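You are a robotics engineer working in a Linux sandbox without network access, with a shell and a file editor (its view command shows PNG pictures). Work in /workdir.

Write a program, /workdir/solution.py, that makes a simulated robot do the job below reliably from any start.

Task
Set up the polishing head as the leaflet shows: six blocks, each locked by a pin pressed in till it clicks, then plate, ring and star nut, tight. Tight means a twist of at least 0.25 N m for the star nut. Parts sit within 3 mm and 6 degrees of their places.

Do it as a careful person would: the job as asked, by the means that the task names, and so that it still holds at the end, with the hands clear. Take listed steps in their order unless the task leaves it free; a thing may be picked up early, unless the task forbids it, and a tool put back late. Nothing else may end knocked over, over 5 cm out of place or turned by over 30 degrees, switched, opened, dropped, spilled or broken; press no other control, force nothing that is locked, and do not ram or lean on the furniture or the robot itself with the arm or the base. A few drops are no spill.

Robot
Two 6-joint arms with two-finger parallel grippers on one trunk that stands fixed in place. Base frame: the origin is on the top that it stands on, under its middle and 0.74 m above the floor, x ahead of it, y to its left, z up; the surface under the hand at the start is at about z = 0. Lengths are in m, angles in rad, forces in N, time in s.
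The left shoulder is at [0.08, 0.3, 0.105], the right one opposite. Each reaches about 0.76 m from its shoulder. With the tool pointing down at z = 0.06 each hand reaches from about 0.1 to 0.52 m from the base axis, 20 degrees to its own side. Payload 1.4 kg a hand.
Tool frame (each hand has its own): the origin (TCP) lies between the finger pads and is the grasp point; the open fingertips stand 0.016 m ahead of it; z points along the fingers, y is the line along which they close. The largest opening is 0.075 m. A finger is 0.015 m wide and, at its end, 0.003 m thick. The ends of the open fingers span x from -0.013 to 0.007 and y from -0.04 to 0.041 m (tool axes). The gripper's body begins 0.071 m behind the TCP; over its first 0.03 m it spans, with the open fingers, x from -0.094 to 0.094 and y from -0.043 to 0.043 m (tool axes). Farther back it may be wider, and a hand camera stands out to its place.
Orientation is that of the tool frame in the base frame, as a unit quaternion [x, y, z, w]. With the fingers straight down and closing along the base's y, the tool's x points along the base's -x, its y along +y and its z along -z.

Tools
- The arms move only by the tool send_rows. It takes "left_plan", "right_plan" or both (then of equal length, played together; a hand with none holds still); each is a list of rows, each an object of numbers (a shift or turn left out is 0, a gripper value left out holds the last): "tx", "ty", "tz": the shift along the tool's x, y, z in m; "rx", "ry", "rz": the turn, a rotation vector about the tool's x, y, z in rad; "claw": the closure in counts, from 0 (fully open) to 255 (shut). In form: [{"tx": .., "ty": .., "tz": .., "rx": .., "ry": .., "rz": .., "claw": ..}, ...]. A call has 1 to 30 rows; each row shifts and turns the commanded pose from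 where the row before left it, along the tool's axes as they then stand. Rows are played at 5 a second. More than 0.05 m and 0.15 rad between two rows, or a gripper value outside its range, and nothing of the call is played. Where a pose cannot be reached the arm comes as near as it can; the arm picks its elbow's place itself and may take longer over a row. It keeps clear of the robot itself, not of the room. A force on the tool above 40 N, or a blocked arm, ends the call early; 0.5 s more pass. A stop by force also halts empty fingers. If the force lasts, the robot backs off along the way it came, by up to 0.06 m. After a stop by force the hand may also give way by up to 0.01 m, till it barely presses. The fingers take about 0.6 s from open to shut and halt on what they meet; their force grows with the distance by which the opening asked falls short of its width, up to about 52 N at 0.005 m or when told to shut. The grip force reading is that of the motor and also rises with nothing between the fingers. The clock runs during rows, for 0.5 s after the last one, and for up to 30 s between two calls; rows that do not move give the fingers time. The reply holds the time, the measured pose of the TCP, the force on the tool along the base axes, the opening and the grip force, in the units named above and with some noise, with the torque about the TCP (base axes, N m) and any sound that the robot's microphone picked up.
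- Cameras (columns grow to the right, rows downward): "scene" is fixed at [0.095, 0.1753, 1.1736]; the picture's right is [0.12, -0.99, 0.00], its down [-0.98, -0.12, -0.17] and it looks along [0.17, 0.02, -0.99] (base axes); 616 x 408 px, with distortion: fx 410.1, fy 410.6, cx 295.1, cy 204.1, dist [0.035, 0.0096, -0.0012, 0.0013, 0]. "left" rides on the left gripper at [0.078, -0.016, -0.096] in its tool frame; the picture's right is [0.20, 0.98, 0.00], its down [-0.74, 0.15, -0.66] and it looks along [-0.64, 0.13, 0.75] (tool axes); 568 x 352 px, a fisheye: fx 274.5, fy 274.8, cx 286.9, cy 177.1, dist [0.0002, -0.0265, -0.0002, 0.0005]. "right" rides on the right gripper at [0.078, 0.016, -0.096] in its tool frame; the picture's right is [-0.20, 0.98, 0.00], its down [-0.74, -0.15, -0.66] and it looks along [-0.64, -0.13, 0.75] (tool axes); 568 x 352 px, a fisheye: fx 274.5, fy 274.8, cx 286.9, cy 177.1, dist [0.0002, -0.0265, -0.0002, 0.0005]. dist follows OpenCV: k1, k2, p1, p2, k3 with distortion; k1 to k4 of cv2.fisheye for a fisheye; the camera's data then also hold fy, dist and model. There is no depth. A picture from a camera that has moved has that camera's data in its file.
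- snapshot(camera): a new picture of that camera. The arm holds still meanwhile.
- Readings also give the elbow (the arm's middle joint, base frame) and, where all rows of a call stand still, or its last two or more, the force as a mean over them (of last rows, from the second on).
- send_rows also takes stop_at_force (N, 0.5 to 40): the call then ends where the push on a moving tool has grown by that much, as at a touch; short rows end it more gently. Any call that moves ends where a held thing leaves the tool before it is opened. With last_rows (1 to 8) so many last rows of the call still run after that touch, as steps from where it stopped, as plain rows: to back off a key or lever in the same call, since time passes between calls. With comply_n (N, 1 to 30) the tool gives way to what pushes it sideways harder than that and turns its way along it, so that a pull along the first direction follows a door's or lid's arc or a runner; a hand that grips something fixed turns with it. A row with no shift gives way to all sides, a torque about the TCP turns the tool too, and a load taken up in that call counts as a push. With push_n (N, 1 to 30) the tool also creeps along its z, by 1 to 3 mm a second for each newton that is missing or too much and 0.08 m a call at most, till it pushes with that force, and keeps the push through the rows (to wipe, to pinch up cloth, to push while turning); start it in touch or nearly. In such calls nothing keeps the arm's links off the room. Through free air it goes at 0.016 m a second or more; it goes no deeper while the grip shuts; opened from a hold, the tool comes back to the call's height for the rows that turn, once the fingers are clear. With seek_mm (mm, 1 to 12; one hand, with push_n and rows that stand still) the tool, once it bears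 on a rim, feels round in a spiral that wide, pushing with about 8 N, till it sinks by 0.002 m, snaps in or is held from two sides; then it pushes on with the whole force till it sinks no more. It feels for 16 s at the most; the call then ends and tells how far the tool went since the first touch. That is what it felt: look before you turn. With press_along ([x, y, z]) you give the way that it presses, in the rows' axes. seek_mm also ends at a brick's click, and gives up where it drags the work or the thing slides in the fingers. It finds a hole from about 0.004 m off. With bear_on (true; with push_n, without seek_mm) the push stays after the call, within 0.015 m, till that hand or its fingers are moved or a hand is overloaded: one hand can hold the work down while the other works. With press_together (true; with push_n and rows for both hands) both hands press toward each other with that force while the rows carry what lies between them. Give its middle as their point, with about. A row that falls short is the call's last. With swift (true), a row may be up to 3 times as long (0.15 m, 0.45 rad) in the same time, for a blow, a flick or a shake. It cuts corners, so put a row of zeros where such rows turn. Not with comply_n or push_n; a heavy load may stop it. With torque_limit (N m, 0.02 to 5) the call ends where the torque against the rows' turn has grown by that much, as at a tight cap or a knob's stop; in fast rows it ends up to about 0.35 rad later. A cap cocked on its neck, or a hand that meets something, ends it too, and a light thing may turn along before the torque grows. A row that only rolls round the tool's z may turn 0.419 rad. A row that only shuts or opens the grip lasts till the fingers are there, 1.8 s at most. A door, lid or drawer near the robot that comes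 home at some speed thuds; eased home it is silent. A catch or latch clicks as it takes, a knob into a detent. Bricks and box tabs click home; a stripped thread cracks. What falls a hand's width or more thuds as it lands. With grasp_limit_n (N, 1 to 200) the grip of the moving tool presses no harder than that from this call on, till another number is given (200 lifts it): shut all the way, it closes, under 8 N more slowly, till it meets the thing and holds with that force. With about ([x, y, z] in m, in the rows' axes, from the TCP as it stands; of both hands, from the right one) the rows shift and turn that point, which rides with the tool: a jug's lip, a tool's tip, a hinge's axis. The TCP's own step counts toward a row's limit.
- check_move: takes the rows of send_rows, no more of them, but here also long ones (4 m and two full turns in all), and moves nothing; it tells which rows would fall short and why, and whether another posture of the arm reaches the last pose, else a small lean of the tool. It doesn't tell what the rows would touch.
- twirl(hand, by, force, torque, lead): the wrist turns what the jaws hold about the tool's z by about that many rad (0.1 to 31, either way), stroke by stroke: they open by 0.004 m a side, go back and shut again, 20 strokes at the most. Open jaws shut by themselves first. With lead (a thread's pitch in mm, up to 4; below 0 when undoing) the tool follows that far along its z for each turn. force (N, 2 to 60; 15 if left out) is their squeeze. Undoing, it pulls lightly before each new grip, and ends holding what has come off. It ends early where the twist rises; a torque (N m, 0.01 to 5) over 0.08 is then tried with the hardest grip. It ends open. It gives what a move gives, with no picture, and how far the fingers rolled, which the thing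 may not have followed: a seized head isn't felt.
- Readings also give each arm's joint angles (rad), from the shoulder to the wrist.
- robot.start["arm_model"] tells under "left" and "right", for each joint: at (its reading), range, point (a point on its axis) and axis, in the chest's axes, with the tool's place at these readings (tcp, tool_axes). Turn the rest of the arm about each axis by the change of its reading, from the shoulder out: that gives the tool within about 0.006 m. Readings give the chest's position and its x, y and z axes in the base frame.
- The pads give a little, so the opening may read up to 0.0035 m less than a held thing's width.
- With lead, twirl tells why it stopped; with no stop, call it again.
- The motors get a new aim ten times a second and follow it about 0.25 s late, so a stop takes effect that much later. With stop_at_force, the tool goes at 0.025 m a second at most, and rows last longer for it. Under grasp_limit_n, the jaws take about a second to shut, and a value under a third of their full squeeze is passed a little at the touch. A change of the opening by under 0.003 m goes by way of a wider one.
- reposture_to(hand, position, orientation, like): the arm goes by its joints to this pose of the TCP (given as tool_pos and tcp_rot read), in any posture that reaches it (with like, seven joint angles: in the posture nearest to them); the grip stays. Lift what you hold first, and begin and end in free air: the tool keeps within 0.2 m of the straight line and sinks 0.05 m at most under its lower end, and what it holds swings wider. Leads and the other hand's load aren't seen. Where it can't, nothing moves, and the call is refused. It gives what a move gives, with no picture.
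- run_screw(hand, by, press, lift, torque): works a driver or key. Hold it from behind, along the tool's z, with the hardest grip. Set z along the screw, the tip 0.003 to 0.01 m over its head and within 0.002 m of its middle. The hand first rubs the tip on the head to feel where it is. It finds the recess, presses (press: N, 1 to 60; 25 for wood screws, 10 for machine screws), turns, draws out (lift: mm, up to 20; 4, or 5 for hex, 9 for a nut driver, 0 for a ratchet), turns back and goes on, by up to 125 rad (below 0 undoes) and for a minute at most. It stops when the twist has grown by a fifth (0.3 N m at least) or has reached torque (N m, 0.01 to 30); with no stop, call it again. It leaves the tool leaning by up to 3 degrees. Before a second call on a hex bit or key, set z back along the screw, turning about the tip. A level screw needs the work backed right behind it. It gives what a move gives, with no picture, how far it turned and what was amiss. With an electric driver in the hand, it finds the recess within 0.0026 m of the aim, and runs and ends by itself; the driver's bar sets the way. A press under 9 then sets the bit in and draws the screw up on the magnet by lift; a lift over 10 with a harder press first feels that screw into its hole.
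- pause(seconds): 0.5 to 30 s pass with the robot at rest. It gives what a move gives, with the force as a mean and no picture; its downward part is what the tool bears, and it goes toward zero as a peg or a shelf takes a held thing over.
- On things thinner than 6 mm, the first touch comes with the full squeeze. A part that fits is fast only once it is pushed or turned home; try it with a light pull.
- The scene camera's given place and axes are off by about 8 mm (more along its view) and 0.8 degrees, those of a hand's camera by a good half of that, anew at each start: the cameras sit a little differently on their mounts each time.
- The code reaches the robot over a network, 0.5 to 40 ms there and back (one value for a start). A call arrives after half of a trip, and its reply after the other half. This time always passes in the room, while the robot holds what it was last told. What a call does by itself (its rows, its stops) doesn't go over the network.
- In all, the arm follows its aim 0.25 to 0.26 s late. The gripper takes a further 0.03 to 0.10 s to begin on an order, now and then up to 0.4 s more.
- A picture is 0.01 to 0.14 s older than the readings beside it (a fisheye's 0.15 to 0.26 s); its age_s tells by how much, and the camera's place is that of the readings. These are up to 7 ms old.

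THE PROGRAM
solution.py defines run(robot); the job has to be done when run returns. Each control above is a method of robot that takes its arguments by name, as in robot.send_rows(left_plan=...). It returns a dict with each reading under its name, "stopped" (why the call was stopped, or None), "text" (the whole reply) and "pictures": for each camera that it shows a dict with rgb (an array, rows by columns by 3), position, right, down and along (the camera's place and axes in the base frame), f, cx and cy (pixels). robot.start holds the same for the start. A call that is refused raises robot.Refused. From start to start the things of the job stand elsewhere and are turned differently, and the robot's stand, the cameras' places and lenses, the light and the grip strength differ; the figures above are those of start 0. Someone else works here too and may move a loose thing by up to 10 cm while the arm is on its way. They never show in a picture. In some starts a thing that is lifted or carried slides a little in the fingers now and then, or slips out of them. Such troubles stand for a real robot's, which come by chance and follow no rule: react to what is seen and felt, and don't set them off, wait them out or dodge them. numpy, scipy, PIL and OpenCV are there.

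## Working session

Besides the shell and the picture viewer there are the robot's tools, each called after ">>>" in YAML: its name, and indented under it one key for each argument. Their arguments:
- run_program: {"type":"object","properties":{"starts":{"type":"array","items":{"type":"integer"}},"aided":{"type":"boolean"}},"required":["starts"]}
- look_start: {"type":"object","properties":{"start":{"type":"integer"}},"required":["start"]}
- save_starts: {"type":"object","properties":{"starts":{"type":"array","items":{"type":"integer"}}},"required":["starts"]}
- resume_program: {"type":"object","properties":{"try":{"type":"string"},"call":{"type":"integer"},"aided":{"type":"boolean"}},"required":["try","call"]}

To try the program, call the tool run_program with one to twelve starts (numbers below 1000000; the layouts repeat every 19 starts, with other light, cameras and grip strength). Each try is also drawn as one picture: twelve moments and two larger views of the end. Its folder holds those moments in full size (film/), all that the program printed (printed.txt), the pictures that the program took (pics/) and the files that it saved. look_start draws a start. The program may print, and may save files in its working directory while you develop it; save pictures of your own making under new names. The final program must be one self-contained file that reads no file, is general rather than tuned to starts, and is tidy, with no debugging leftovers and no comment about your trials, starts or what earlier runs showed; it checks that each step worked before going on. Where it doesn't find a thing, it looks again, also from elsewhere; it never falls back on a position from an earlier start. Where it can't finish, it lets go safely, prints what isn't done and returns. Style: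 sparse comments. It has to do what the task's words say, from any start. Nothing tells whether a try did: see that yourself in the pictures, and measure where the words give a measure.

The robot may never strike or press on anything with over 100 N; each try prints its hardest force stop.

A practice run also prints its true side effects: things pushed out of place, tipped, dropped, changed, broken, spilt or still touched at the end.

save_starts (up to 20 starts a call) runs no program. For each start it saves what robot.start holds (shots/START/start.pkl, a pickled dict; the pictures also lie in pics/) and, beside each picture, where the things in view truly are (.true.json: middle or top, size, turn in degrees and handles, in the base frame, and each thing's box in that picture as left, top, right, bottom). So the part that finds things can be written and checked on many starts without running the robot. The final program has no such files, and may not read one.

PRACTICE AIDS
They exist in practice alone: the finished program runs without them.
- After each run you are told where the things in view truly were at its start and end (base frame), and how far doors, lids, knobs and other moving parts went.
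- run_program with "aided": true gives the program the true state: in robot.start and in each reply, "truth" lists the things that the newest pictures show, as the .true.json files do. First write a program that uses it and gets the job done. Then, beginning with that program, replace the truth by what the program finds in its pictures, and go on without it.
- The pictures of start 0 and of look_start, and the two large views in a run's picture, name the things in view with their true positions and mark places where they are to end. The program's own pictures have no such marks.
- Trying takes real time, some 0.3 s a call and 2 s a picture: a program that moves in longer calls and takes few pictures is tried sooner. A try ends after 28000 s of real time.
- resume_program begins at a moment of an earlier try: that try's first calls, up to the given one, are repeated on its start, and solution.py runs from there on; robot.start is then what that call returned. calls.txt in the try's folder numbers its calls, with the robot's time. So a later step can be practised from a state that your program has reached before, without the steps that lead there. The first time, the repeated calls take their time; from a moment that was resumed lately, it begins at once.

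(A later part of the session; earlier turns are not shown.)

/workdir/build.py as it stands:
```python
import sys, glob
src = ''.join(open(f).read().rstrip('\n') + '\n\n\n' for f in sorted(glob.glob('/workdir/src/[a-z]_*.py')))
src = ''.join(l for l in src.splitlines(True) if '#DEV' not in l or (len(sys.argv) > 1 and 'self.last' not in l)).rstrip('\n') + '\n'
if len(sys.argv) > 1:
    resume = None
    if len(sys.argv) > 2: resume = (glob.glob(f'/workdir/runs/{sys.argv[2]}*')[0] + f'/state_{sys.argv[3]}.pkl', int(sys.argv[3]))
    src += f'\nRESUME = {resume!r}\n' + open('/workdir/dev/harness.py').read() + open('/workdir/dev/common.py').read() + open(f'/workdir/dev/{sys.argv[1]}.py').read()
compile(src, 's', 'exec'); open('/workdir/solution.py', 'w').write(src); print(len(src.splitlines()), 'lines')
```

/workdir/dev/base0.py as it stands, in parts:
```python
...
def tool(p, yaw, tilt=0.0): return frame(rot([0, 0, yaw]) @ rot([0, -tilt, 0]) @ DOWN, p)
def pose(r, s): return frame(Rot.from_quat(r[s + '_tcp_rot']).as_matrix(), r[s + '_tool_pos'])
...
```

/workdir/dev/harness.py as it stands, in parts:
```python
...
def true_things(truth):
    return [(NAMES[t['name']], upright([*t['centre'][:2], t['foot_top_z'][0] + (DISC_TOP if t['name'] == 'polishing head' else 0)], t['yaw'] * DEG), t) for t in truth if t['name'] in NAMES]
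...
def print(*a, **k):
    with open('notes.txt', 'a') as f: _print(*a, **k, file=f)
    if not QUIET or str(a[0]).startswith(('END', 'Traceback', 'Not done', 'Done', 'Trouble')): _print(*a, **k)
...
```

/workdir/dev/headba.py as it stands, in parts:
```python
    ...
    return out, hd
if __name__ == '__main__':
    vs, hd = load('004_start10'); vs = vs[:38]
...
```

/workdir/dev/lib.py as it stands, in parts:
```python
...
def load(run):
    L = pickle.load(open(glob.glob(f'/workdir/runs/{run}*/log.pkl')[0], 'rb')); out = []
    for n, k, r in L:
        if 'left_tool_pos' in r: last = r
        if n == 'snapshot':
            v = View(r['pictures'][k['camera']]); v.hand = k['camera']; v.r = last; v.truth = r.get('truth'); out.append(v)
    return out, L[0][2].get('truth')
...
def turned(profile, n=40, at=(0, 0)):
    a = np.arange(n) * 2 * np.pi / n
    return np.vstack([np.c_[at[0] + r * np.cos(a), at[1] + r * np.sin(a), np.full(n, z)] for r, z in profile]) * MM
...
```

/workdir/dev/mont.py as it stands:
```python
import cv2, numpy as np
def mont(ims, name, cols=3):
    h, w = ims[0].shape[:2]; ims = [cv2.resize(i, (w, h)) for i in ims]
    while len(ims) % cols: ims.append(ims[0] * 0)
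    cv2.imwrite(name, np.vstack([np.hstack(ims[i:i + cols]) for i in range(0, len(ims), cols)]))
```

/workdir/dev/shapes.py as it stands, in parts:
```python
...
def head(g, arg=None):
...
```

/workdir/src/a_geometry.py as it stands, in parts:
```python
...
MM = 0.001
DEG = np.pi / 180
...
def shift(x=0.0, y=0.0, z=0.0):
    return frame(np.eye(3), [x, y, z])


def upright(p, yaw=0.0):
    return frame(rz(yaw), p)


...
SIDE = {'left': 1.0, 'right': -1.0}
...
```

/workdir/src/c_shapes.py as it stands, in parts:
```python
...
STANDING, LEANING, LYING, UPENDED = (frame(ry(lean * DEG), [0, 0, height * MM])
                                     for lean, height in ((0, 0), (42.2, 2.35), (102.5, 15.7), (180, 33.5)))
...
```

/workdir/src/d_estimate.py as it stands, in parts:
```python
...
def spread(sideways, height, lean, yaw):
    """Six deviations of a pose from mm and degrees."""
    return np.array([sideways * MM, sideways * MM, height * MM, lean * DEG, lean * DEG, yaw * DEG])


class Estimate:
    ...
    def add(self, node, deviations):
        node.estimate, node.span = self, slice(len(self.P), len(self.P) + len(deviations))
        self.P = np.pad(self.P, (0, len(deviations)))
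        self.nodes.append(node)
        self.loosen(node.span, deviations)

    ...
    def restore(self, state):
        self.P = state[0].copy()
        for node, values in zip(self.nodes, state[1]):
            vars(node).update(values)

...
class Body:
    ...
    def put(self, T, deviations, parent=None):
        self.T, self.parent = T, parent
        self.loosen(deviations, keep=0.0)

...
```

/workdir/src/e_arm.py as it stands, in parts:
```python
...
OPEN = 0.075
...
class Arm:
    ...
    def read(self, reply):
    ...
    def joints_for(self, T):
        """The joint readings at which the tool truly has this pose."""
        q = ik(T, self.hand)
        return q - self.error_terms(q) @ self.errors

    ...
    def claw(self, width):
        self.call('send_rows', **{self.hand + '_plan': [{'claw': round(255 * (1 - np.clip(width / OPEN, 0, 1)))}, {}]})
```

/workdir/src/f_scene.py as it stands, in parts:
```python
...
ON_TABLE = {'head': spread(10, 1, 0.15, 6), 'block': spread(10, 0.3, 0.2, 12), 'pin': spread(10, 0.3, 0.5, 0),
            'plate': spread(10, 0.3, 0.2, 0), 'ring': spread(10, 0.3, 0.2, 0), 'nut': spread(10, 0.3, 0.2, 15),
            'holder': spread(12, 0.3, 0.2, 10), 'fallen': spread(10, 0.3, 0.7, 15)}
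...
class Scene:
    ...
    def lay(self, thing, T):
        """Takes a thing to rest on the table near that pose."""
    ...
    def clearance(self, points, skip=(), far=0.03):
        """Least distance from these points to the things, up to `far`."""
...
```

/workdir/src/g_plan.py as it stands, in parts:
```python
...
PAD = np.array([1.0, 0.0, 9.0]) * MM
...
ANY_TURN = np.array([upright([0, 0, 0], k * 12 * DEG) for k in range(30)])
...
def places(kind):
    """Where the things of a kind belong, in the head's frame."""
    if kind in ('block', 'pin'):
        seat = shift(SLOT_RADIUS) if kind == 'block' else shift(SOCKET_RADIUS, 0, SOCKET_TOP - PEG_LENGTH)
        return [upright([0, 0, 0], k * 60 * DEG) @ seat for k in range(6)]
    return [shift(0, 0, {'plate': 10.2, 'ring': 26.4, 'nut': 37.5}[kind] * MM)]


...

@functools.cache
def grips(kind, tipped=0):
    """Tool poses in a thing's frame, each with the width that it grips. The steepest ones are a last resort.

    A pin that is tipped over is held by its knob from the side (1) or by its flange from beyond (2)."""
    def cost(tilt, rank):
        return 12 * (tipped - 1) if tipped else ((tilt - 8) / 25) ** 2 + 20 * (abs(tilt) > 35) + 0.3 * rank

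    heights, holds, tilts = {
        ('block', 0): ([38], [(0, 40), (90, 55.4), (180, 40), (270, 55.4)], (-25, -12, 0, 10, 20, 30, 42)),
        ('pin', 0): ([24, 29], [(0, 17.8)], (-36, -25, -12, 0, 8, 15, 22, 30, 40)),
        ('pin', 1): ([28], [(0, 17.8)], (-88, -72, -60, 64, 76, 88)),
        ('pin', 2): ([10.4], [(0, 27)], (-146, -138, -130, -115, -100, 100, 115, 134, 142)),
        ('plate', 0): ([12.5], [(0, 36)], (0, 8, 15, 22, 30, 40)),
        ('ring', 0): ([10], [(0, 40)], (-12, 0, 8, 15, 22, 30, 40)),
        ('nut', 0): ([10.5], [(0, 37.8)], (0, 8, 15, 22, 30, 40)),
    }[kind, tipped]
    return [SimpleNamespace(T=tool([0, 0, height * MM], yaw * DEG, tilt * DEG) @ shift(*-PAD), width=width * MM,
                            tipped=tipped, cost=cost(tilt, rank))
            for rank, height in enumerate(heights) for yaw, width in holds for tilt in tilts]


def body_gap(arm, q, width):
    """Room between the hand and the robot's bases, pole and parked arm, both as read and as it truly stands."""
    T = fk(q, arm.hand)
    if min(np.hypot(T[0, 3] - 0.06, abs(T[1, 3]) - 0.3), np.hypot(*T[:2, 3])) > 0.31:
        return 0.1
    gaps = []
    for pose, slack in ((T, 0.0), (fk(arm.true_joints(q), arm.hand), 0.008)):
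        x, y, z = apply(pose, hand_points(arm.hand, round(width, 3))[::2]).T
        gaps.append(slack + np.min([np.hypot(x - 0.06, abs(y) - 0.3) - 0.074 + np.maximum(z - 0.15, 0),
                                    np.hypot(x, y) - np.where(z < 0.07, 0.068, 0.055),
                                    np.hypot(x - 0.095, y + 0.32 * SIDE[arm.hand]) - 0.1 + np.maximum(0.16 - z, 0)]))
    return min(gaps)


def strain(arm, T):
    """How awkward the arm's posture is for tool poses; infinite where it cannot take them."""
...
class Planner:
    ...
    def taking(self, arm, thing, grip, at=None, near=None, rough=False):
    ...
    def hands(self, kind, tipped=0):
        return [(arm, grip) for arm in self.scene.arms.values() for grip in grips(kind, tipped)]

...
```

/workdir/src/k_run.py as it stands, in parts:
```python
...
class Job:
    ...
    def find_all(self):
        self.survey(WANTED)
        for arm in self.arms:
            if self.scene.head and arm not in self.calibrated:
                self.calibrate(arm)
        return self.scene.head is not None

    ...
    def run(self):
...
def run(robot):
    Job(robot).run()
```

```bash
cd /workdir && cat dev/lib.py; echo ----; cat dev/x24.py; echo ----; cat dev/x25.py; echo ----; cat dev/up3.py; echo ---; cat dev/replay.py; echo ---; awk 'NR>=560 && NR<=768' runs/045_start55/calls.txt | cut -c1-130 | head -70; ls runs | tail -30
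```

```text
import glob, pickle, os, sys, time
for _f in sorted(glob.glob('/workdir/src/[a-z]_*.py')): exec(compile(open(_f).read(), _f, 'exec'))
from mont import mont
np.set_printoptions(precision=3, suppress=True, linewidth=170)
def reading(r, h): return frame(Rotation.from_quat(r[h + '_tcp_rot']).as_matrix(), r[h + '_tool_pos'])
def load(run):
    L = pickle.load(open(glob.glob(f'/workdir/runs/{run}*/log.pkl')[0], 'rb')); out = []
    for n, k, r in L:
        if 'left_tool_pos' in r: last = r
        if n == 'snapshot':
            v = View(r['pictures'][k['camera']]); v.hand = k['camera']; v.r = last; v.truth = r.get('truth'); out.append(v)
    return out, L[0][2].get('truth')
def draw(v, fits, s=2.0, crop=None, gamma=1.0):
    im = cv2.resize((255 * (v.rgb[..., ::-1] / 255) ** gamma).astype(np.uint8), None, fx=s, fy=s, interpolation=cv2.INTER_CUBIC)
    U = []
    for f in fits:
        if not hasattr(f, 'samples'): continue
        good = np.zeros(len(f.found), bool); good[np.flatnonzero(f.found)[abs(f.r) < .9]] = True
        uv = v.project(apply(f.T, f.samples.X)); U.append(uv)
        for u, g in zip(uv, good): cv2.circle(im, tuple(((u + .5) * s - .5).round().astype(int).tolist()), 1, (0, 255, 0) if g else (255, 0, 255), -1)
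    if crop and U:
        c = (np.vstack(U).mean(0) * s).astype(int); im = cv2.copyMakeBorder(im, crop, crop, crop, crop, 0)[c[1] + crop // 2:c[1] + crop // 2 + crop, c[0] + crop // 2:c[0] + crop // 2 + crop]
    return im
def bundle(make, g, free, obs, rounds=3, reach=(3, 2), verbose=True):
    """obs: list of [view, T, spread, scene, arg]; make(g, arg) -> pieces"""
    for rnd in range(rounds):
        A = np.eye(len(free)) * 1e-2; b = np.zeros(len(free)); cache = {}; R = []
        for o in obs:
            v, T, spread, scene, arg = o[:5]
            if arg not in cache: cache[arg] = (make(g, arg), [make({**g, k: g[k] + 0.01}, arg) for k in free])
            P, Ps = cache[arg]
            if len(o) == 5: o.append(T)
            f = fit_pose(v, P, o[5], spread, scene, reach, start=T); o[1] = f.T; o[6:] = [f]
            if f.count < 15: continue
            idx = [P.index(p) for p in f.samples.shown]
            def pts(Q): return np.vstack([Q[k].points[P[k].last[0]] * P[k].last[2][:, None] + Q[k].points[P[k].last[1]] * (1 - P[k].last[2][:, None]) for k in idx])[f.samples.index][f.found]
            X = pts(P); Y = apply(f.T, X); gain = v.f[0] / np.linalg.norm(Y, axis=1); r = (f.planes * Y).sum(1) * gain; loc = f.planes @ f.T[:3, :3]
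            J = np.c_[loc, np.cross(X, loc)] * gain[:, None]; Jg = np.stack([((pts(Q) - X) * loc).sum(1) * gain / .01 for Q in Ps], 1)
            sc = max(.45, reach[-1] / 3.5); w = .25 / sc ** 2 / (1 + (r / sc) ** 2) ** 1.5; W = np.diag(np.array(spread) ** -2.)
            Hi = np.linalg.inv(J.T @ (J * w[:, None]) + W); B = Jg.T @ (J * w[:, None])
            A += Jg.T @ (Jg * w[:, None]) - B @ Hi @ B.T; b += Jg.T @ (w * r) - B @ Hi @ (J.T @ (w * r) + W @ untwist(inv(o[5]) @ f.T)); R.append(r)
        x = np.clip(-np.linalg.solve(A, b) * 1.3, -1.5, 1.5)
        for k, d in zip(free, x): g[k] += d
    if verbose: print({k: round(float(v), 2) for k, v in g.items()}, 'med', np.median(abs(np.concatenate(R))).round(3), 'sd', np.sqrt(np.diag(np.linalg.inv(A))).round(2), 'share', np.round([o[6].share for o in obs], 2))
    return g
def turned(profile, n=40, at=(0, 0)):
    a = np.arange(n) * 2 * np.pi / n
    return np.vstack([np.c_[at[0] + r * np.cos(a), at[1] + r * np.sin(a), np.full(n, z)] for r, z in profile]) * MM
def vec(x): return np.r_[x[:3] / MM, x[3:] / DEG].round(2)
def scatter(x, y, c=None, title='', w=330, h=250):
    im = np.full((h, w, 3), 255, np.uint8); x, y = np.asarray(x, float), np.asarray(y, float); c = np.zeros(len(x)) if c is None else np.asarray(c, float)
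    f = lambda v, n: (12 + (v - v.min()) / (np.ptp(v) + 1e-12) * (n - 24)).astype(int)
    col = cv2.applyColorMap(((c - c.min()) / (np.ptp(c) + 1e-12) * 255).astype(np.uint8)[None], cv2.COLORMAP_JET)[0]
    for a, b, k in zip(f(x, w), h - f(y, h - 14), col): cv2.circle(im, (int(a), int(b)), 2, tuple(int(v * .85) for v in k), -1)
    if x.min() < 0 < x.max(): a = int(12 - x.min() / np.ptp(x) * (w - 24)); cv2.line(im, (a, 20), (a, h), (200, 200, 200))
    cv2.putText(im, f'{title} x {x.min():.2f}..{x.max():.2f} y {y.min():.2f}..{y.max():.2f}', (3, 12), 0, .4, (0, 0, 0)); cv2.rectangle(im, (0, 0), (w - 1, h - 1), (0, 0, 0)); return im
----
QUIET = True; LAST_STAGE = 3
def main(robot):
    if RESUME: return restore(robot, RESUME[0]).run()
    robot.start = {**robot.start, 'pictures': {h: robot.snapshot(camera=h)['pictures'][h] for h in SIDE}}
    job = Job(robot); sc = job.scene
    head = sc.add('head', upright([0.356, 0.135, 0.03], -86 * DEG))
    for k in range(6):
        b = sc.add('block', np.eye(4)); b.put(places('block')[k], spread(0.5, 0.3, 0.3, 0.7), head); b.place = k
    job.find_all(); job.stage = 2; job.run()
----
QUIET = True
def main(robot):
    job = restore(robot, RESUME[0]); sc, hands = job.scene, job.hands
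    move = job.planner.next_move('pin'); arm, thing, grip = move.arm, move.thing, move.grip
    hands.take(arm, thing, grip); hands.set_down(arm, move.spot)
    rng = np.random.default_rng(1); t0 = time.time()
    yaw0 = round(np.arctan2(move.spot[1, 2], move.spot[0, 2]) / DEG); p = move.spot[:3, 3] * [1, 1, 0]
    for k in range(60):
        if time.time() - t0 > 1300: break
        try:
            st = job.planner.stance(arm, thing, thing.pose, grip.T, arm.width, near=arm.pose, rough=True)
            arm.glide(st.T, 0.012, rest=1); hands.grasp(arm, thing, grip)
            at = upright(p, (yaw0 + rng.uniform(-30, 30)) * DEG) @ LEANING
            st = job.planner.stance(arm, thing, at, inv(thing.T), arm.width + 0.012)
            T = st.pose @ inv(thing.T)
            arm.glide(shift(0, 0, 0.008) @ T, 0.02); sc.look(arm); T = st.pose @ inv(thing.T)
            arm.glide(shift(0, 0, -MM) @ T, 0.003, arm.bear(-3 * UP, thing.T[:3, 3]))
            hands.let_go(arm, play=0.023); sc.lay(thing, thing.pose); hands.steady(arm, thing)
        except Trouble as e:
            print('END', e); break
    hands.go(arm)
----
from lib import *
class Rb: pass
RESUME=None; exec(open('harness.py').read()); print=_print
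LAY=pickle.load(open('lay2.pkl','rb'))
rng=np.random.default_rng(int(sys.argv[1])); tot={}
def G(h,w,tilts): return [SimpleNamespace(T=tool([0,0,h*MM],0,t*DEG)@shift(*-PAD),width=w*MM) for t in tilts]
for i in map(int,sys.argv[2:]):
    rb=Rb(); rb.start=pickle.load(open(f'../shots/{i}/start.pkl','rb'))
    sc=Scene(rb); pl=Planner(sc)
    for a in sc.arms.values(): a.errors[:6]=rng.normal(size=6)*1.5*DEG
    for kind,T,t in true_things(LAY[i]): sc.add(kind,T)
    for t in LAY[i]:
        if 'holder' in t['name']: sc.add('holder',upright([*t['centre'][:2],0],t['yaw']*DEG))
    for k,b in enumerate([t for t in sc.things if t.kind=='block']): b.put(places('block')[k],ON_TABLE['block'],sc.head); b.place=k
    pins=[t for t in sc.things if t.kind=='pin']; starts=[t.T[:3,3]*[1,1,0] for t in pins if t.T[2,3]<.002] or [pins[0].T[:3,3]*[1,1,0]]
    for t in pins[1:]: sc.things.remove(t)
    t=pins[0]
    for k in range(12):
        name,rest=(('stand',STANDING),('lean',LEANING),('lie',LYING),('up',UPENDED))[k%4]
        while True:
            a=rng.uniform(0,6.3); p=starts[rng.integers(len(starts))]+rng.uniform(.04,.1)*np.array([np.cos(a),np.sin(a),0])
            T=upright(p,rng.uniform(0,6.3))@shift(-.018*rest[0,2])@rest
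            if sc.clearance(turned([(0,5),(20,5),(20,25)],8)+p,[t])>.008 and np.hypot(p[0]-.06,abs(p[1])-.3)>.1 and np.hypot(*p[:2])>.08 and p[0]>.03: break
        sc.lay(t,T)
        ok=any(pl.taking(a,t,g) for a,g in pl.hands('pin',t.tipped)); alt=''
        if not ok:
            alt=[(n,tt) for n,h,w,ts in (('knob',28,17.8,(-120,-104,-88,-72,-60,-48,-36,-25,0,25,40,52,64,76,88,104,120)),('flange',10.4,27,(-170,-158,-146,-138,-130,-115,-100,100,115,134,142,155,170))) for tt,g in zip(ts,G(h,w,ts)) if any(pl.taking(a,t,g) for a in sc.arms.values())]
            print(i,name,p[:2].round(3),round(np.arctan2(T[1,2],T[0,2])/DEG),'head',round(np.hypot(*(p-sc.head.T[:3,3])[:2]),3),alt,flush=True)
        tot.setdefault(name,[]).append(ok)
print({k:(sum(v),len(v)) for k,v in tot.items()})
---
"""replay.py run checkpoint upto [first call of the log]: runs the present code on the logged replies"""
import sys, os, glob, pickle, subprocess
import numpy as np, cv2
run, cp, upto = sys.argv[1], int(sys.argv[2]), int(sys.argv[3]); first = int(sys.argv[4]) if len(sys.argv) > 4 else 0
d = glob.glob(f'/workdir/runs/{run}')[0]
src = ''.join(open(f).read() + '\n\n' for f in sorted(glob.glob('/workdir/src/[a-z]_*.py')))
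src = ''.join(l for l in src.splitlines(True) if 'self.last' not in l) + 'RESUME=None\n' + open('/workdir/dev/harness.py').read().replace("def checkpoint(", "def checkpoint(*a): pass\ndef checkpoint_(") + open('/workdir/dev/common.py').read()
os.makedirs('/tmp/replay', exist_ok=True); os.chdir('/tmp/replay'); exec(compile(src, 'solution', 'exec'))
L = pickle.load(open(d + '/log.pkl', 'rb'))
class Stop(BaseException): pass
class Fake:
    class Refused(Exception): pass
    start = L[0][2]; k = cp - first
    def __getattr__(s, name):
        def f(**kw):
            s.k += 1
            if s.k + first > upto: raise Stop()
            n, _, r = L[s.k]
            if n != name:
                _print('diverged at', s.k + first, n, name)
                j = next((j for j in range(s.k, s.k + 3) if L[j][0] == name), None)
                if j is None: s.k -= 1; j = next(j for j in range(s.k, 0, -1) if L[j][0] == name)
                else: s.k = j
                r = L[j][2]
            if 'refused' in r: raise s.Refused(r['refused'])
            return {**r, 'pictures': {c: {**p, 'rgb': cv2.imdecode(p['rgb'], -1)} for c, p in r['pictures'].items()}}
        return f
robot = Logged(Fake(), cp)
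try: job = restore(robot, f'{d}/state_{cp}.pkl') if cp else Job(robot); job.run()
except Stop: pass
---
560 950.0 s send_rows
561 950.0 s snapshot
562 950.3 s check_move
563 956.2 s send_rows
564 956.9 s reposture_to
565 957.0 s check_move
566 962.9 s send_rows
567 962.9 s snapshot
568 969.6 s check_move
569 973.1 s send_rows
570 973.1 s snapshot
571 974.9 s check_move
572 978.8 s send_rows
573 978.8 s snapshot
574 988.7 s check_move
575 994.6 s send_rows
576 995.3 s reposture_to
577 995.4 s check_move
578 1001.9 s send_rows
579 1001.9 s check_move
580 1002.8 s send_rows
581 1002.8 s snapshot
582 1006.3 s check_move
583 1012.8 s send_rows
584 1012.8 s check_move
585 1015.1 s send_rows
586 1015.1 s snapshot
587 1016.1 s check_move
588 1022.6 s send_rows
589 1022.6 s check_move
590 1026.9 s send_rows
591 1026.9 s snapshot
592 1030.4 s check_move
593 1036.9 s send_rows
594 1036.9 s check_move
595 1041.2 s send_rows
596 1041.2 s snapshot
597 1042.2 s check_move
598 1048.8 s send_rows
599 1048.8 s check_move
600 1053.1 s send_rows
601 1053.1 s snapshot
602 1056.9 s check_move
603 1063.4 s send_rows
604 1063.4 s check_move
605 1067.7 s send_rows
606 1067.7 s snapshot
607 1069.2 s check_move
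608 1075.8 s send_rows
609 1075.8 s check_move
610 1080.1 s send_rows
611 1080.1 s snapshot
612 1082.0 s check_move
613 1088.5 s send_rows
614 1088.5 s check_move
615 1093.2 s send_rows
616 1093.2 s snapshot
617 1093.6 s check_move
618 1100.1 s send_rows
619 1100.1 s check_move
620 1102.6 s send_rows
621 1102.6 s snapshot
622 1103.4 s check_move
623 1107.7 s send_rows
624 1107.7 s snapshot
625 1108.2 s check_move
626 1114.1 s send_rows
627 1114.8 s reposture_to
628 1114.9 s check_move
629 1120.8 s send_rows
039_start43
039_start46
040_start39
040_start42
040_start43
040_start44
040_start45
040_start47
040_start48
040_start49
040_start50
040_start51
040_start52
040_start53
041_start43
042_start43
043_start43
044_start43
045_start54
045_start55
045_start56
045_start57
045_start58
045_start60
045_start61
045_start62
045_start63
045_start64
045_start65
045_start78
```

```bash
cd /workdir && python3 -c "
import cv2
im=cv2.imread('runs/045_start55/film.png'); c=im[880:1000,180:520]; cv2.imwrite('v/a.png',cv2.resize(c,None,fx=3.5,fy=3.5,interpolation=cv2.INTER_CUBIC))"
```

```text
(no output)
```

View /workdir/v/a.png

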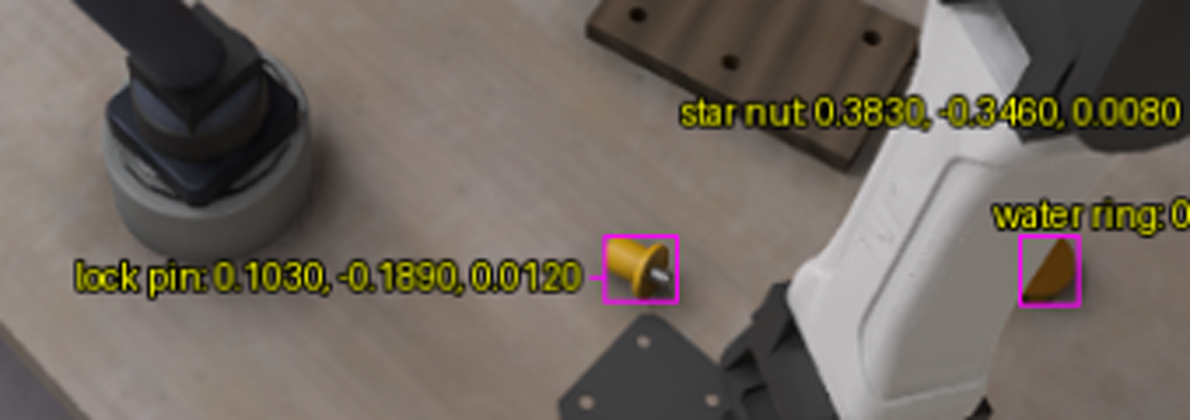

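```bash
cd /workdir/dev && cat > up5.py <<'E'
from lib import *
class Rb: pass
RESUME=None; exec(open('harness.py').read()); print=_print
LAY=pickle.load(open('lay2.pkl','rb'))
def setup(i,rng):
    rb=Rb(); rb.start=pickle.load(open(f'../shots/{i}/start.pkl','rb'))
    sc=Scene(rb); pl=Planner(sc)
    for a in sc.arms.values(): a.errors[:6]=rng.normal(size=6)*1.5*DEG
    for kind,T,t in true_things(LAY[i]): sc.add(kind,T)
    for t in LAY[i]:
        if 'holder' in t['name']: sc.add('holder',upright([*t['centre'][:2],0],t['yaw']*DEG))
    for k,b in enumerate([t for t in sc.things if t.kind=='block']): b.put(places('block')[k],ON_TABLE['block'],sc.head); b.place=k
    return sc,pl
if __name__=='__main__':
    rng=np.random.default_rng(0)
    sc,pl=setup(17,rng)
    pins=[t for t in sc.things if t.kind=='pin']
    for t in pins[1:]: sc.things.remove(t)
    t=pins[0]
    for yaw in range(0,360,20):
        T=upright([.103,-.189,0],yaw*DEG)@shift(-.016)@LYING; sc.lay(t,T)
        out=[]
        for tp in (1,2):
            for a,g in pl.hands('pin',tp):
                f=pl.taking(a,t,g)
                if f: out.append(f'{a.hand[0]}{tp}:{np.degrees(np.arctan2(g.T[0,2],-g.T[2,2])):.0f}/{f.cost:.1f}')
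        print(yaw,*out,flush=True)
    T=upright([.103,-.189,0],90*DEG)@shift(-.016)@LYING; sc.lay(t,T)
    for tp in (1,2):
        for a,g in pl.hands('pin',tp):
            tools=t.pose@ANY_TURN@g.T; c=strain(a,tools)+8*tools[:,2,1]**2; k=c.argmin()
            if c[k]<np.inf: q=a.joints_for(tools[k]); print(a.hand,tp,round(np.degrees(np.arctan2(g.T[0,2],-g.T[2,2]))),c[k].round(1),(q/DEG).round(),round(body_gap(a,q,.04),3))
E
python3 up5.py
```

```text
0 r1:76/0.5 r1:88/0.8 l2:-100/1.8 l2:100/0.8 l2:115/1.9 r2:100/2.1
20 r1:76/0.3 r1:88/0.4 r2:100/1.0
40 r1:76/0.2
60 l1:-72/0.2 l1:-60/0.3 r1:76/0.2
80 l1:-72/0.1 l1:-60/0.1 r1:64/0.4 r1:76/0.2
100
120
140 r2:100/2.1
160 l1:64/1.1 l1:76/1.0 r1:76/2.1 l2:-100/1.7 l2:100/2.6 r2:-115/2.2 r2:-100/2.4 r2:100/2.4
180 l2:-130/2.5 l2:-115/0.9 l2:-100/0.7 l2:100/1.9 l2:115/2.1 l2:134/3.1 r2:-138/1.4 r2:-130/0.5 r2:-115/0.9 r2:-100/2.2
200 l2:-130/2.0 l2:-115/0.9 l2:-100/1.0 l2:134/2.0 r2:-138/1.3 r2:-130/0.3 r2:-115/0.5 r2:-100/1.0
220 l2:-138/5.6 l2:-130/2.9 l2:142/6.3 r2:-138/1.3 r2:-130/0.2 r2:-115/0.6
240 l2:142/0.3 r2:-138/1.3 r2:-130/0.2
260 l2:134/0.1 l2:142/0.1 r2:-146/0.6 r2:-138/0.3 r2:-130/1.6
280 r2:-130/1.6
300 r2:-115/0.7 r2:-100/1.1
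320 r2:-115/0.9 r2:-100/2.2
340 r1:76/2.0 l2:-146/1.3 l2:-138/2.1 l2:-130/2.0 l2:-115/2.2 l2:-100/1.7 l2:100/1.8 l2:115/1.7 l2:134/1.9 l2:142/2.0 r2:-115/2.2 r2:-100/2.4 r2:100/2.3
left 1 -88 0.2 [-85.  46.  63.  56.  -0.  -6.] -0.025
left 1 -72 0.0 [-84.  31.  92.  26.  -2.  -5.] 0.007
left 1 -60 0.0 [-84.  24. 109.   4.  -3.  -5.] 0.006
right 1 -88 10.0 [  26.   24.  132.   85.   17. -115.] 0.026
right 1 -72 11.2 [130.  35. 138.  84. -25. 114.] -0.022
right 1 64 0.3 [ 79.  23. 123.  74.  -5.   7.] 0.008
right 1 76 0.2 [ 78.  11. 129.  68.  -4.   9.] -0.003
right 1 88 0.2 [ 76.  -2. 137.  62.  -2.  11.] -0.027
right 2 -138 10.1 [ -27.   50.  147.   77.   26. -111.] -0.058
right 2 -130 9.7 [ -22.   62.  141.   84.   27. -113.] -0.048
right 2 -115 7.1 [   3.    0.  151.   74.   21. -104.] -0.041
right 2 -100 7.2 [  17.    5.  144.   78.   16. -112.] -0.017
right 2 100 0.8 [ 73. -21. 146.  59.   0.  15.] -0.065
right 2 115 2.2 [ 52. -31. 151.  58.  17.  31.] -0.058
right 2 134 2.2 [-58. 112. 130.  71.  37.  13.] -0.067
right 2 142 1.0 [-70. 101. 136.  62.  28.   1.] -0.07
```

```bash
cd /workdir && python3 - <<'E'
p='src/g_plan.py'; s=open(p).read()
old=s[s.index('@functools.cache\ndef grips'):s.index('def body_gap')]
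new='''@functools.cache
def grips(kind, tipped=0):
    """Tool poses in a thing's frame, each with the width that it grips. The steepest ones are a last resort.

    A pin that is tipped over is held by its knob from the side (1), or else by its flange or its two ends (2)."""
    def grip(T, width, cost):
        return SimpleNamespace(T=T @ shift(*-PAD), width=width * MM, tipped=tipped, cost=12 * (tipped - 1) if tipped else cost)

    heights, holds, tilts = {
        ('block', 0): ([38], [(0, 40), (90, 55.4), (180, 40), (270, 55.4)], (-25, -12, 0, 10, 20, 30, 42)),
        ('pin', 0): ([24, 29], [(0, 17.8)], (-36, -25, -12, 0, 8, 15, 22, 30, 40)),
        ('pin', 1): ([28], [(0, 17.8)], (-88, -72, -60, 64, 76, 88)),
        ('pin', 2): ([10.4], [(0, 27)], (-146, -138, -130, -115, -100, 100, 115, 134, 142)),
        ('plate', 0): ([12.5], [(0, 36)], (0, 8, 15, 22, 30, 40)),
        ('ring', 0): ([10], [(0, 40)], (-12, 0, 8, 15, 22, 30, 40)),
        ('nut', 0): ([10.5], [(0, 37.8)], (0, 8, 15, 22, 30, 40)),
    }[kind, tipped]
    across = [grip(tool([0, 0, height * MM], yaw * DEG, tilt * DEG), width,
                   ((tilt - 8) / 25) ** 2 + 20 * (abs(tilt) > 35) + 0.3 * rank)
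              for rank, height in enumerate(heights) for yaw, width in holds for tilt in tilts]
    endways = [grip(tool([0, 0, 16.75 * MM], 90 * DEG, 0, roll * DEG), 33.5, 0) for roll in (-90, 90)]
    return across + endways * (tipped == 2)


'''
open(p,'w').write(s.replace(old,new))
E
cd dev && python3 up5.py | head -18 | cut -c1-150
cat > up6.py <<'E'
from up5 import *
rng=np.random.default_rng(int(sys.argv[1])); tot={}; bad=[]
for i in map(int,sys.argv[2:]):
    sc,pl=setup(i,rng)
    pins=[t for t in sc.things if t.kind=='pin']; starts=[t.T[:3,3]*[1,1,0] for t in pins if t.T[2,3]<.002] or [pins[0].T[:3,3]*[1,1,0]]
    for t in pins[1:]: sc.things.remove(t)
    t=pins[0]
    for k in range(40):
        name,rest=(('stand',STANDING),('lean',LEANING),('lie',LYING),('up',UPENDED))[k%4]
        while True:
            a=rng.uniform(0,6.3); p=starts[rng.integers(len(starts))]+rng.uniform(.04,.1)*np.array([np.cos(a),np.sin(a),0])
            T=upright(p,rng.uniform(0,6.3))@shift(-.018*rest[0,2])@rest
            if sc.clearance(turned([(0,5),(20,5),(20,25)],8)+p,[t])>.008 and np.hypot(p[0]-.06,abs(p[1])-.3)>.1 and np.hypot(*p[:2])>.08 and p[0]>.03: break
        sc.lay(t,T)
        gs=[(a,g) for tp in range(t.tipped,min(3,t.tipped+1+t.fallen)) for a,g in pl.hands('pin',tp)]
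        old=any(pl.taking(a,t,g) for a,g in gs if g.width<.03); ok=old or any(pl.taking(a,t,g) for a,g in gs if g.width>.03)
        if not old: print(i,name,p[:2].round(3),round(np.arctan2(T[1,2],T[0,2])/DEG),'head',round(np.hypot(*(p-sc.head.T[:3,3])[:2]),3),'endways' if ok else 'NONE',flush=True)
        tot.setdefault(name,[]).append((old,ok))
print({k:(np.sum(v,0),len(v)) for k,v in tot.items()})
E
(timeout 550 python3 up6.py 1 0 1 3 4 5 6 7 8 9 > o1.txt &  timeout 550 python3 up6.py 2 10 11 12 13 14 15 16 17 18 > o2.txt; wait); cat o1.txt o2.txt
```

```text
0 r1:76/0.5 r1:88/0.8 l2:-100/1.8 l2:100/0.8 l2:115/1.9 r2:100/2.1
20 r1:76/0.3 r1:88/0.4 r2:100/1.0
40 r1:76/0.2
60 l1:-72/0.2 l1:-60/0.3 r1:76/0.2
80 l1:-72/0.1 l1:-60/0.1 r1:64/0.4 r1:76/0.2
100
120
140 r2:100/2.1
160 l1:64/1.1 l1:76/1.0 r1:76/2.1 l2:-100/1.7 l2:100/2.6 r2:-115/2.2 r2:-100/2.4 r2:100/2.4
180 l2:-130/2.5 l2:-115/0.9 l2:-100/0.7 l2:100/1.9 l2:115/2.1 l2:134/3.1 r2:-138/1.4 r2:-130/0.5 r2:-115/0.9 r2:-100/2.2
200 l2:-130/2.0 l2:-115/0.9 l2:-100/1.0 l2:134/2.0 r2:-138/1.3 r2:-130/0.3 r2:-115/0.5 r2:-100/1.0
220 l2:-138/5.6 l2:-130/2.9 l2:142/6.3 r2:-138/1.3 r2:-130/0.2 r2:-115/0.6
240 l2:142/0.3 r2:-138/1.3 r2:-130/0.2
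260 l2:134/0.1 l2:142/0.1 r2:-146/0.6 r2:-138/0.3 r2:-130/1.6
280 r2:-130/1.6
300 r2:-115/0.7 r2:-100/1.1
320 r2:-115/0.9 r2:-100/2.2
340 r1:76/2.0 l2:-146/1.3 l2:-138/2.1 l2:-130/2.0 l2:-115/2.2 l2:-100/1.7 l2:100/1.8 l2:115/1.7 l2:134/1.9 l2:142/2.0 r2:-115/2.2 r2:-100/2.4 r2:100/2
3 lean [ 0.06 -0.07] 159 head 0.356 NONE
4 lie [ 0.05 -0.16] 98 head 0.459 NONE
4 lie [ 0.09 -0.01] -100 head 0.341 NONE
5 lie [ 0.04 -0.15] 122 head 0.431 NONE
5 lie [ 0.05 -0.15] 117 head 0.421 NONE
5 lie [ 0.07 -0.19] 115 head 0.434 NONE
7 lie [ 0.06 -0.12] -84 head 0.341 NONE
{'stand': (array([90, 90]), 90), 'lean': (array([89, 89]), 90), 'lie': (array([84, 84]), 90), 'up': (array([90, 90]), 90)}
10 lie [ 0.04 -0.15] -80 head 0.316 NONE
13 lie [ 0.07 -0.08] 106 head 0.407 NONE
17 lie [ 0.06 -0.15] 95 head 0.37 NONE
{'stand': (array([90, 90]), 90), 'lean': (array([90, 90]), 90), 'lie': (array([87, 87]), 90), 'up': (array([90, 90]), 90)}Exception ignored on flushing sys.stdout:
BrokenPipeError: [Errno 32] Broken pipe
```

```bash
cd /workdir && sed -i 's/roll \* DEG), 33.5, 0) for roll in (-90, 90)\]/roll * DEG), 34.5, 0) for roll in (-102.5, 102.5)]/' src/g_plan.py && cd dev && python3 up5.py 2>&1 | sed -n 1,18p | cut -c1-150
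(timeout 550 python3 up6.py 1 0 1 3 4 5 6 7 8 9 > o1.txt &  timeout 550 python3 up6.py 2 10 11 12 13 14 15 16 17 18 > o2.txt; wait); cat o1.txt o2.txt
```

```text
0 r1:76/0.5 r1:88/0.8 l2:-100/1.8 l2:100/0.8 l2:115/1.9 l2:-102/0.1 r2:100/2.1
20 r1:76/0.3 r1:88/0.4 r2:100/1.0
40 r1:76/0.2
60 l1:-72/0.2 l1:-60/0.3 r1:76/0.2 l2:102/2.3
80 l1:-72/0.1 l1:-60/0.1 r1:64/0.4 r1:76/0.2
100 l2:-102/3.3 r2:-102/0.5
120 l2:-102/3.3 r2:-102/0.3
140 r2:100/2.1 r2:-102/1.4
160 l1:64/1.1 l1:76/1.0 r1:76/2.1 l2:-100/1.7 l2:100/2.6 r2:-115/2.2 r2:-100/2.4 r2:100/2.4 r2:-102/0.8
180 l2:-130/2.5 l2:-115/0.9 l2:-100/0.7 l2:100/1.9 l2:115/2.1 l2:134/3.1 l2:102/0.1 r2:-138/1.4 r2:-130/0.5 r2:-115/0.9 r2:-100/2.2 r2:-102/0.3
200 l2:-130/2.0 l2:-115/0.9 l2:-100/1.0 l2:134/2.0 r2:-138/1.3 r2:-130/0.3 r2:-115/0.5 r2:-100/1.0
220 l2:-138/5.6 l2:-130/2.9 l2:142/6.3 r2:-138/1.3 r2:-130/0.2 r2:-115/0.6
240 l2:142/0.3 r2:-138/1.3 r2:-130/0.2
260 l2:134/0.1 l2:142/0.1 r2:-146/0.6 r2:-138/0.3 r2:-130/1.6
280 r2:-130/1.6 r2:102/0.4
300 r2:-115/0.7 r2:-100/1.1 r2:102/2.7
320 l2:-102/0.5 r2:-115/0.9 r2:-100/2.2 r2:102/2.7
340 r1:76/2.0 l2:-146/1.3 l2:-138/2.1 l2:-130/2.0 l2:-115/2.2 l2:-100/1.7 l2:100/1.8 l2:115/1.7 l2:134/1.9 l2:142/2.0 l2:-102/0.1 r2:-115/2.2 r2:-100/
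3 lean [ 0.06 -0.07] 159 head 0.356 NONE
4 lie [ 0.05 -0.16] 98 head 0.459 endways
4 lie [ 0.09 -0.01] -100 head 0.341 endways
5 lie [ 0.04 -0.15] 122 head 0.431 endways
5 lie [ 0.05 -0.15] 117 head 0.421 endways
5 lie [ 0.07 -0.19] 115 head 0.434 endways
7 lie [ 0.06 -0.12] -84 head 0.341 endways
{'stand': (array([90, 90]), 90), 'lean': (array([89, 89]), 90), 'lie': (array([84, 90]), 90), 'up': (array([90, 90]), 90)}
10 lie [ 0.04 -0.15] -80 head 0.316 endways
13 lie [ 0.07 -0.08] 106 head 0.407 endways
17 lie [ 0.06 -0.15] 95 head 0.37 endways
{'stand': (array([90, 90]), 90), 'lean': (array([90, 90]), 90), 'lie': (array([87, 90]), 90), 'up': (array([90, 90]), 90)}
```

```bash
cd /workdir && tail -4 runs/045_start55/calls.txt; grep -n "DEV" src/k_run.py; cat > dev/x26.py <<'E'
QUIET = True; LAST_STAGE = 3
def main(robot):
    if RESUME: return restore(robot, RESUME[0]).run()
    robot.start = {**robot.start, 'pictures': {h: robot.snapshot(camera=h)['pictures'][h] for h in SIDE}}
    job = Job(robot); sc = job.scene
    head = sc.add('head', upright([0.309, 0.115, 0.03], -94 * DEG))
    for k in range(6):
        b = sc.add('block', np.eye(4)); b.put(places('block')[k], spread(0.5, 0.3, 0.3, 0.7), head); b.place = k
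        if k != 3: b = sc.add('pin', np.eye(4)); b.put(places('pin')[k], spread(0.5, 0.3, 0.3, 0.7), head); b.place = k
    for arm in job.arms: arm.claw(OPEN)
    job.find_all(); job.stage = 2; job.run()
E
python3 build.py x26
```

```text
765 1359.5 s check_move
766 1366.0 s send_rows
767 1366.0 s check_move
768 1367.3 s send_rows
64:        print('MOVE', kind, self.scene.robot.n, self.scene.robot.t, move.thing.pose[:3, 3], move.arm.hand, move.place, 'tilt', round(lean_of(move.grip.T @ frame(DOWN, [0, 0, 0])) / DEG), move.grip.width)  #DEV
85:            print('Trouble: stance barred')  #DEV
98:        print('   seated', thing.kind, vec(untwist(off)), fit and (fit.good, fit.seen))  #DEV
149:            checkpoint(self.scene.robot, self)  #DEV
170:        left = left[getattr(self, 'stage', 0):]  #DEV
173:            self.stage = len(steps) - len(left)  #DEV
174:            if self.stage == LAST_STAGE: break  #DEV
2077 lines
```

>>> resume_program:
  try: "runs/045_start55"
  call: 768

```text
start 55: the program ran to its end; ended at 1544 s after 125 calls; force stops 0; side effects: none; picture: runs/046_start55/film.png
truly, at the start (base frame, m): polishing head middle [0.309, 0.115, 0.04], turned -94.0 degrees; abrasive block middle [0.173, 0.321, 0.029], turned 21.0 degrees; abrasive block middle [0.248, 0.429, 0.029], turned -128.0 degrees; abrasive block middle [0.315, 0.32, 0.029], turned 7.0 degrees; abrasive block middle [0.413, 0.364, 0.029], turned 0.0 degrees; abrasive block middle [0.369, 0.531, 0.029], turned 22.0 degrees; clamp plate middle [0.415, -0.153, 0.008], turned -68.0 degrees; water ring middle [0.236, -0.316, 0.006], turned 118.0 degrees; lock pin middle [0.212, -0.098, 0.021], turned -79.0 degrees; lock pin middle [0.222, -0.151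, 0.021], turned -79.0 degrees; lock pin middle [0.076, -0.1, 0.017], turned 74.0 degrees; lock pin middle [0.265, -0.087, 0.021], turned -79.0 degrees; lock pin middle [0.275, -0.14, 0.021], turned -79.0 degrees; lock pin middle [0.285, -0.194, 0.021], turned -79.0 degrees; star nut middle [0.383, -0.346, 0.008], turned 37.0 degrees; pin holder middle [0.248, -0.146, 0.007], turned -79.0 degrees
truly, at the end (base frame, m): polishing head middle [0.309, 0.115, 0.04], turned -94.0 degrees; abrasive block middle [0.315, 0.196, 0.061], turned 85.0 degrees; abrasive block middle [0.236, 0.08, 0.061], turned -154.0 degrees; abrasive block middle [0.242, 0.16, 0.061], turned 146.0 degrees; abrasive block middle [0.377, 0.069, 0.061], turned -34.0 degrees; abrasive block middle [0.303, 0.033, 0.061], turned -94.0 degrees; abrasive block middle [0.383, 0.15, 0.061], turned 26.0 degrees; clamp plate middle [0.415, -0.153, 0.008], turned -68.0 degrees; water ring middle [0.236, -0.316, 0.006], turned 118.0 degrees; lock pin middle [0.193, 0.058, 0.05], turned -162.0 degrees; lock pin middle [0.202, 0.188, 0.057], turned -65.0 degrees; lock pin middle [0.103, -0.189, 0.012], turned -5.0 degrees; lock pin middle [0.426, 0.171, 0.05], turned 19.0 degrees; lock pin middle [0.319, 0.244, 0.05], turned 41.0 degrees; lock pin middle [0.3, -0.015, 0.05], turned 176.0 degrees; star nut middle [0.383, -0.346, 0.008], turned 37.0 degrees
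Not done: fitting the clamp plate, fitting the water ring, fitting the star nut, tightening the star nut.
END calls 125 sim 1544.5 real 230 waiting 220
```

```bash
cd /workdir && cut -c1-230 runs/046_start55/notes.txt | head -90
```

```text
  [11] look left 0.2s he0:0.89/1 bl8:1.00/1 bl10:0.94/1 pi11:1.00/0 bl7:0.87/1 bl1:0.89/1 bl5:0.91/0 bl3:0.96/1
  [14] look left 0.2s he0:0.92/1 bl10:0.96/1 bl8:0.99/1 bl1:0.96/1 bl7:0.96/1 pi2:1.00/0 bl3:0.98/1 bl5:0.95/0
  [17] look left 0.2s he0:0.95/1 bl8:0.99/1 bl7:0.97/1 bl10:0.99/0 bl5:0.97/1 pi11:1.00/0 pi6:1.00/0 bl1:0.99/1 bl3:0.92/0
  [20] look left 0.1s he0:0.90/0 bl7:0.93/1 bl5:0.87/1 pi6:1.00/0 bl8:1.00/0 pi9:0.15/0! bl3:0.96/1 bl10:1.00/0 bl1:0.84/1
   found pin 102 [ 0.52 -0.04  0.02] 166 0.86 18
  [23] look left 0.1s bl7:1.00/1
  [28] look left 0.1s he0:0.87/2 bl5:0.85/1 bl7:0.68/1 pi6:0.94/0 bl3:1.00/1 bl8:0.99/1 bl1:0.97/0 bl10:0.98/0 pi9:0.00/0!
   two orders [201, 190]
  [31] look left 0.2s he0:0.83/2 bl7:0.96/1 bl5:0.94/0 bl8:0.95/1 pi9:0.13/0! bl10:0.95/0
   two orders [404, 453]
  [37] look right 0.3s pi11:0.97/1 pi2:1.00/1 bl1:0.96/1 bl10:0.89/1 bl8:0.83/1 bl3:0.90/1 pi9:0.00/0! pi4:0.00/0! bl7:0.98/0 bl5:0.96/0 he0:1.00/1
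   two orders [454, 448]
  [40] look right 0.3s he0:0.86/0 pi2:1.00/0 bl1:0.97/2 pi11:0.94/1 bl10:0.87/1 bl3:0.87/1 pi4:0.00/0! bl8:0.93/0 bl5:0.75/0 pi9:0.00/0! pi12:0.67/0 bl7:1.00/0
   two orders [476, 466]
  [43] look right 0.3s he0:0.91/1 pi11:0.96/0 bl10:0.97/1 pi2:1.00/1 bl1:0.93/1 bl8:0.87/0 pi9:0.11/0! bl3:0.91/1 bl7:0.95/0 pi4:0.00/0! bl5:0.86/0
  [46] look right 0.1s pi2:0.96/1 bl1:0.84/1
   found holder 0 [ 0.25 -0.15  0.  ] 101 0.82 75
   found plate 0 [ 0.42 -0.15 -0.  ] 0 0.8 74
  [49] look right 0.0s pl14:0.67/1
   found nut 0 [ 0.38 -0.35 -0.  ] -25 0.89 48
  [54] look right 0.1s pl14:0.78/2 ho13:0.83/2 nu15:0.72/1
  [57] look right 0.0s nu15:0.70/1 pl14:1.00/2 ho13:0.75/1
   found ring 0 [ 0.24 -0.32 -0.  ] 0 0.88 36
CHECKPOINT 57  t=1453.2
MOVE pin 57 1453.2 [ 0.52 -0.04  0.02] left None tilt 72 0.0178
   two orders [140, 143]
  [63] look left 0.1s pi4:0.00/0! bl3:0.95/1 pi12:1.00/1 pl14:1.00/2 he0:0.92/0
  [69] look left 0.0s pi4:0.18/1! pi12:1.00/1 pl14:1.00/1
   grip miss [-0.  -0.1  0.4 -0.  -0.1 -0.1] gap 4.4
   width 0.0165
   set down: lowest point of the hand 15.929221080942867
   set down 0.026 0.0 True
   two orders [np.int64(48), np.int64(48)]
  [77] look left 0.1s pi12:0.92/0 pi9:1.00/2 bl8:0.39/1!
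  [85] look left 0.0s pi12:0.98/2
  [87] look left 0.0s pi12:1.00/0
   creep [0.03 0.04 0.01]
CHECKPOINT 87  t=1494.3
MOVE pin 87 1494.3 [0.36 0.42 0.  ] left 3 tilt 12 0.0178
   two orders [101, 101]
  [90] look left 0.2s he0:0.50/1! pi12:0.80/1 pi9:0.35/0! bl7:0.92/1 bl5:0.55/1! bl10:1.00/2 bl3:1.00/1 bl1:1.00/1
  [95] look left 0.1s pi12:0.96/1 bl7:0.82/1 bl5:0.88/1 pi6:0.62/1!
   grip miss [ 0.6 -0.4 -0.4 -0.2 -0.1 -0.1] gap 12.0
   width 0.0165
   two orders [352, 358]
  [102] look left 0.2s pi12:0.95/0 bl7:0.92/1 bl5:0.97/2 bl8:0.97/1 pi6:1.00/0 pi9:0.18/0! he0:0.90/1
   two orders [404, 388]
  [107] look left 0.2s he0:0.98/1 pi12:0.95/0 bl7:1.00/1 bl5:0.96/1 bl8:0.96/1 pi6:1.00/1 pi9:0.00/0!
     hover 1521.5 [ 7.5  1.6 15.5 -0.  -0.2  0.3]
   two orders [427, 434]
  [109] look left 0.2s pi12:1.00/0 bl7:0.93/1 bl5:0.97/2 bl8:0.93/1 pi6:1.00/1 pi9:0.00/0! he0:0.91/1
     seen 1524.2 [-2.5 -0.   6.4 -0.2 12.4 -0.1]
     settled 1527.0 [-2.4 -1.   5.3 -0.3 12.  -0.4]
     down 1528.5 [-3.   0.8 -0.8  1.5 12.7 -0.1]
     slid 1529.8 [ 1.2  0.7 -2.3  0.5 13.  -0.2]
     upright 1532.5 [ 1.1  0.5 -3.5  0.1 -0.4  0.2]
   two orders [409, 408]
  [115] look left 0.2s he0:1.00/1 bl7:0.99/2 pi12:0.96/0 bl5:0.89/1 bl8:0.97/1 pi6:1.00/0 pi9:0.00/0!
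     seen 1532.5 [ 1.1  0.2 -2.9  0.  -0.3  0.3]
   two orders [403, 402]
  [117] look left 0.2s he0:0.99/1 bl7:0.98/2 pi12:0.91/0 bl5:0.88/1 bl8:0.90/1 pi6:0.96/0 pi9:0.00/0!
     lowered 1534.3 [ 1.   0.1 -4.4 -0.2 -0.3 -0.3]
  [118] send_rows: heard: snap
     pressed 15 f19 1536.5 [ 2.7 -1.4 -8.2 -0.3 -0.1  0.3]
   two orders [352, 354]
  [123] look left 0.2s bl7:1.00/1 pi12:0.94/1 bl5:0.98/1 bl8:1.00/1 pi6:0.96/0 pi9:0.14/0! he0:0.94/0
   seated pin [  1.   -0.1  -1.3   0.8   0.3 168.4] (True, 31)
CHECKPOINT 123  t=1540.5
Not done: fitting the clamp plate, fitting the water ring, fitting the star nut, tightening the star nut.
END calls 125 sim 1544.5 real 230 waiting 220
```

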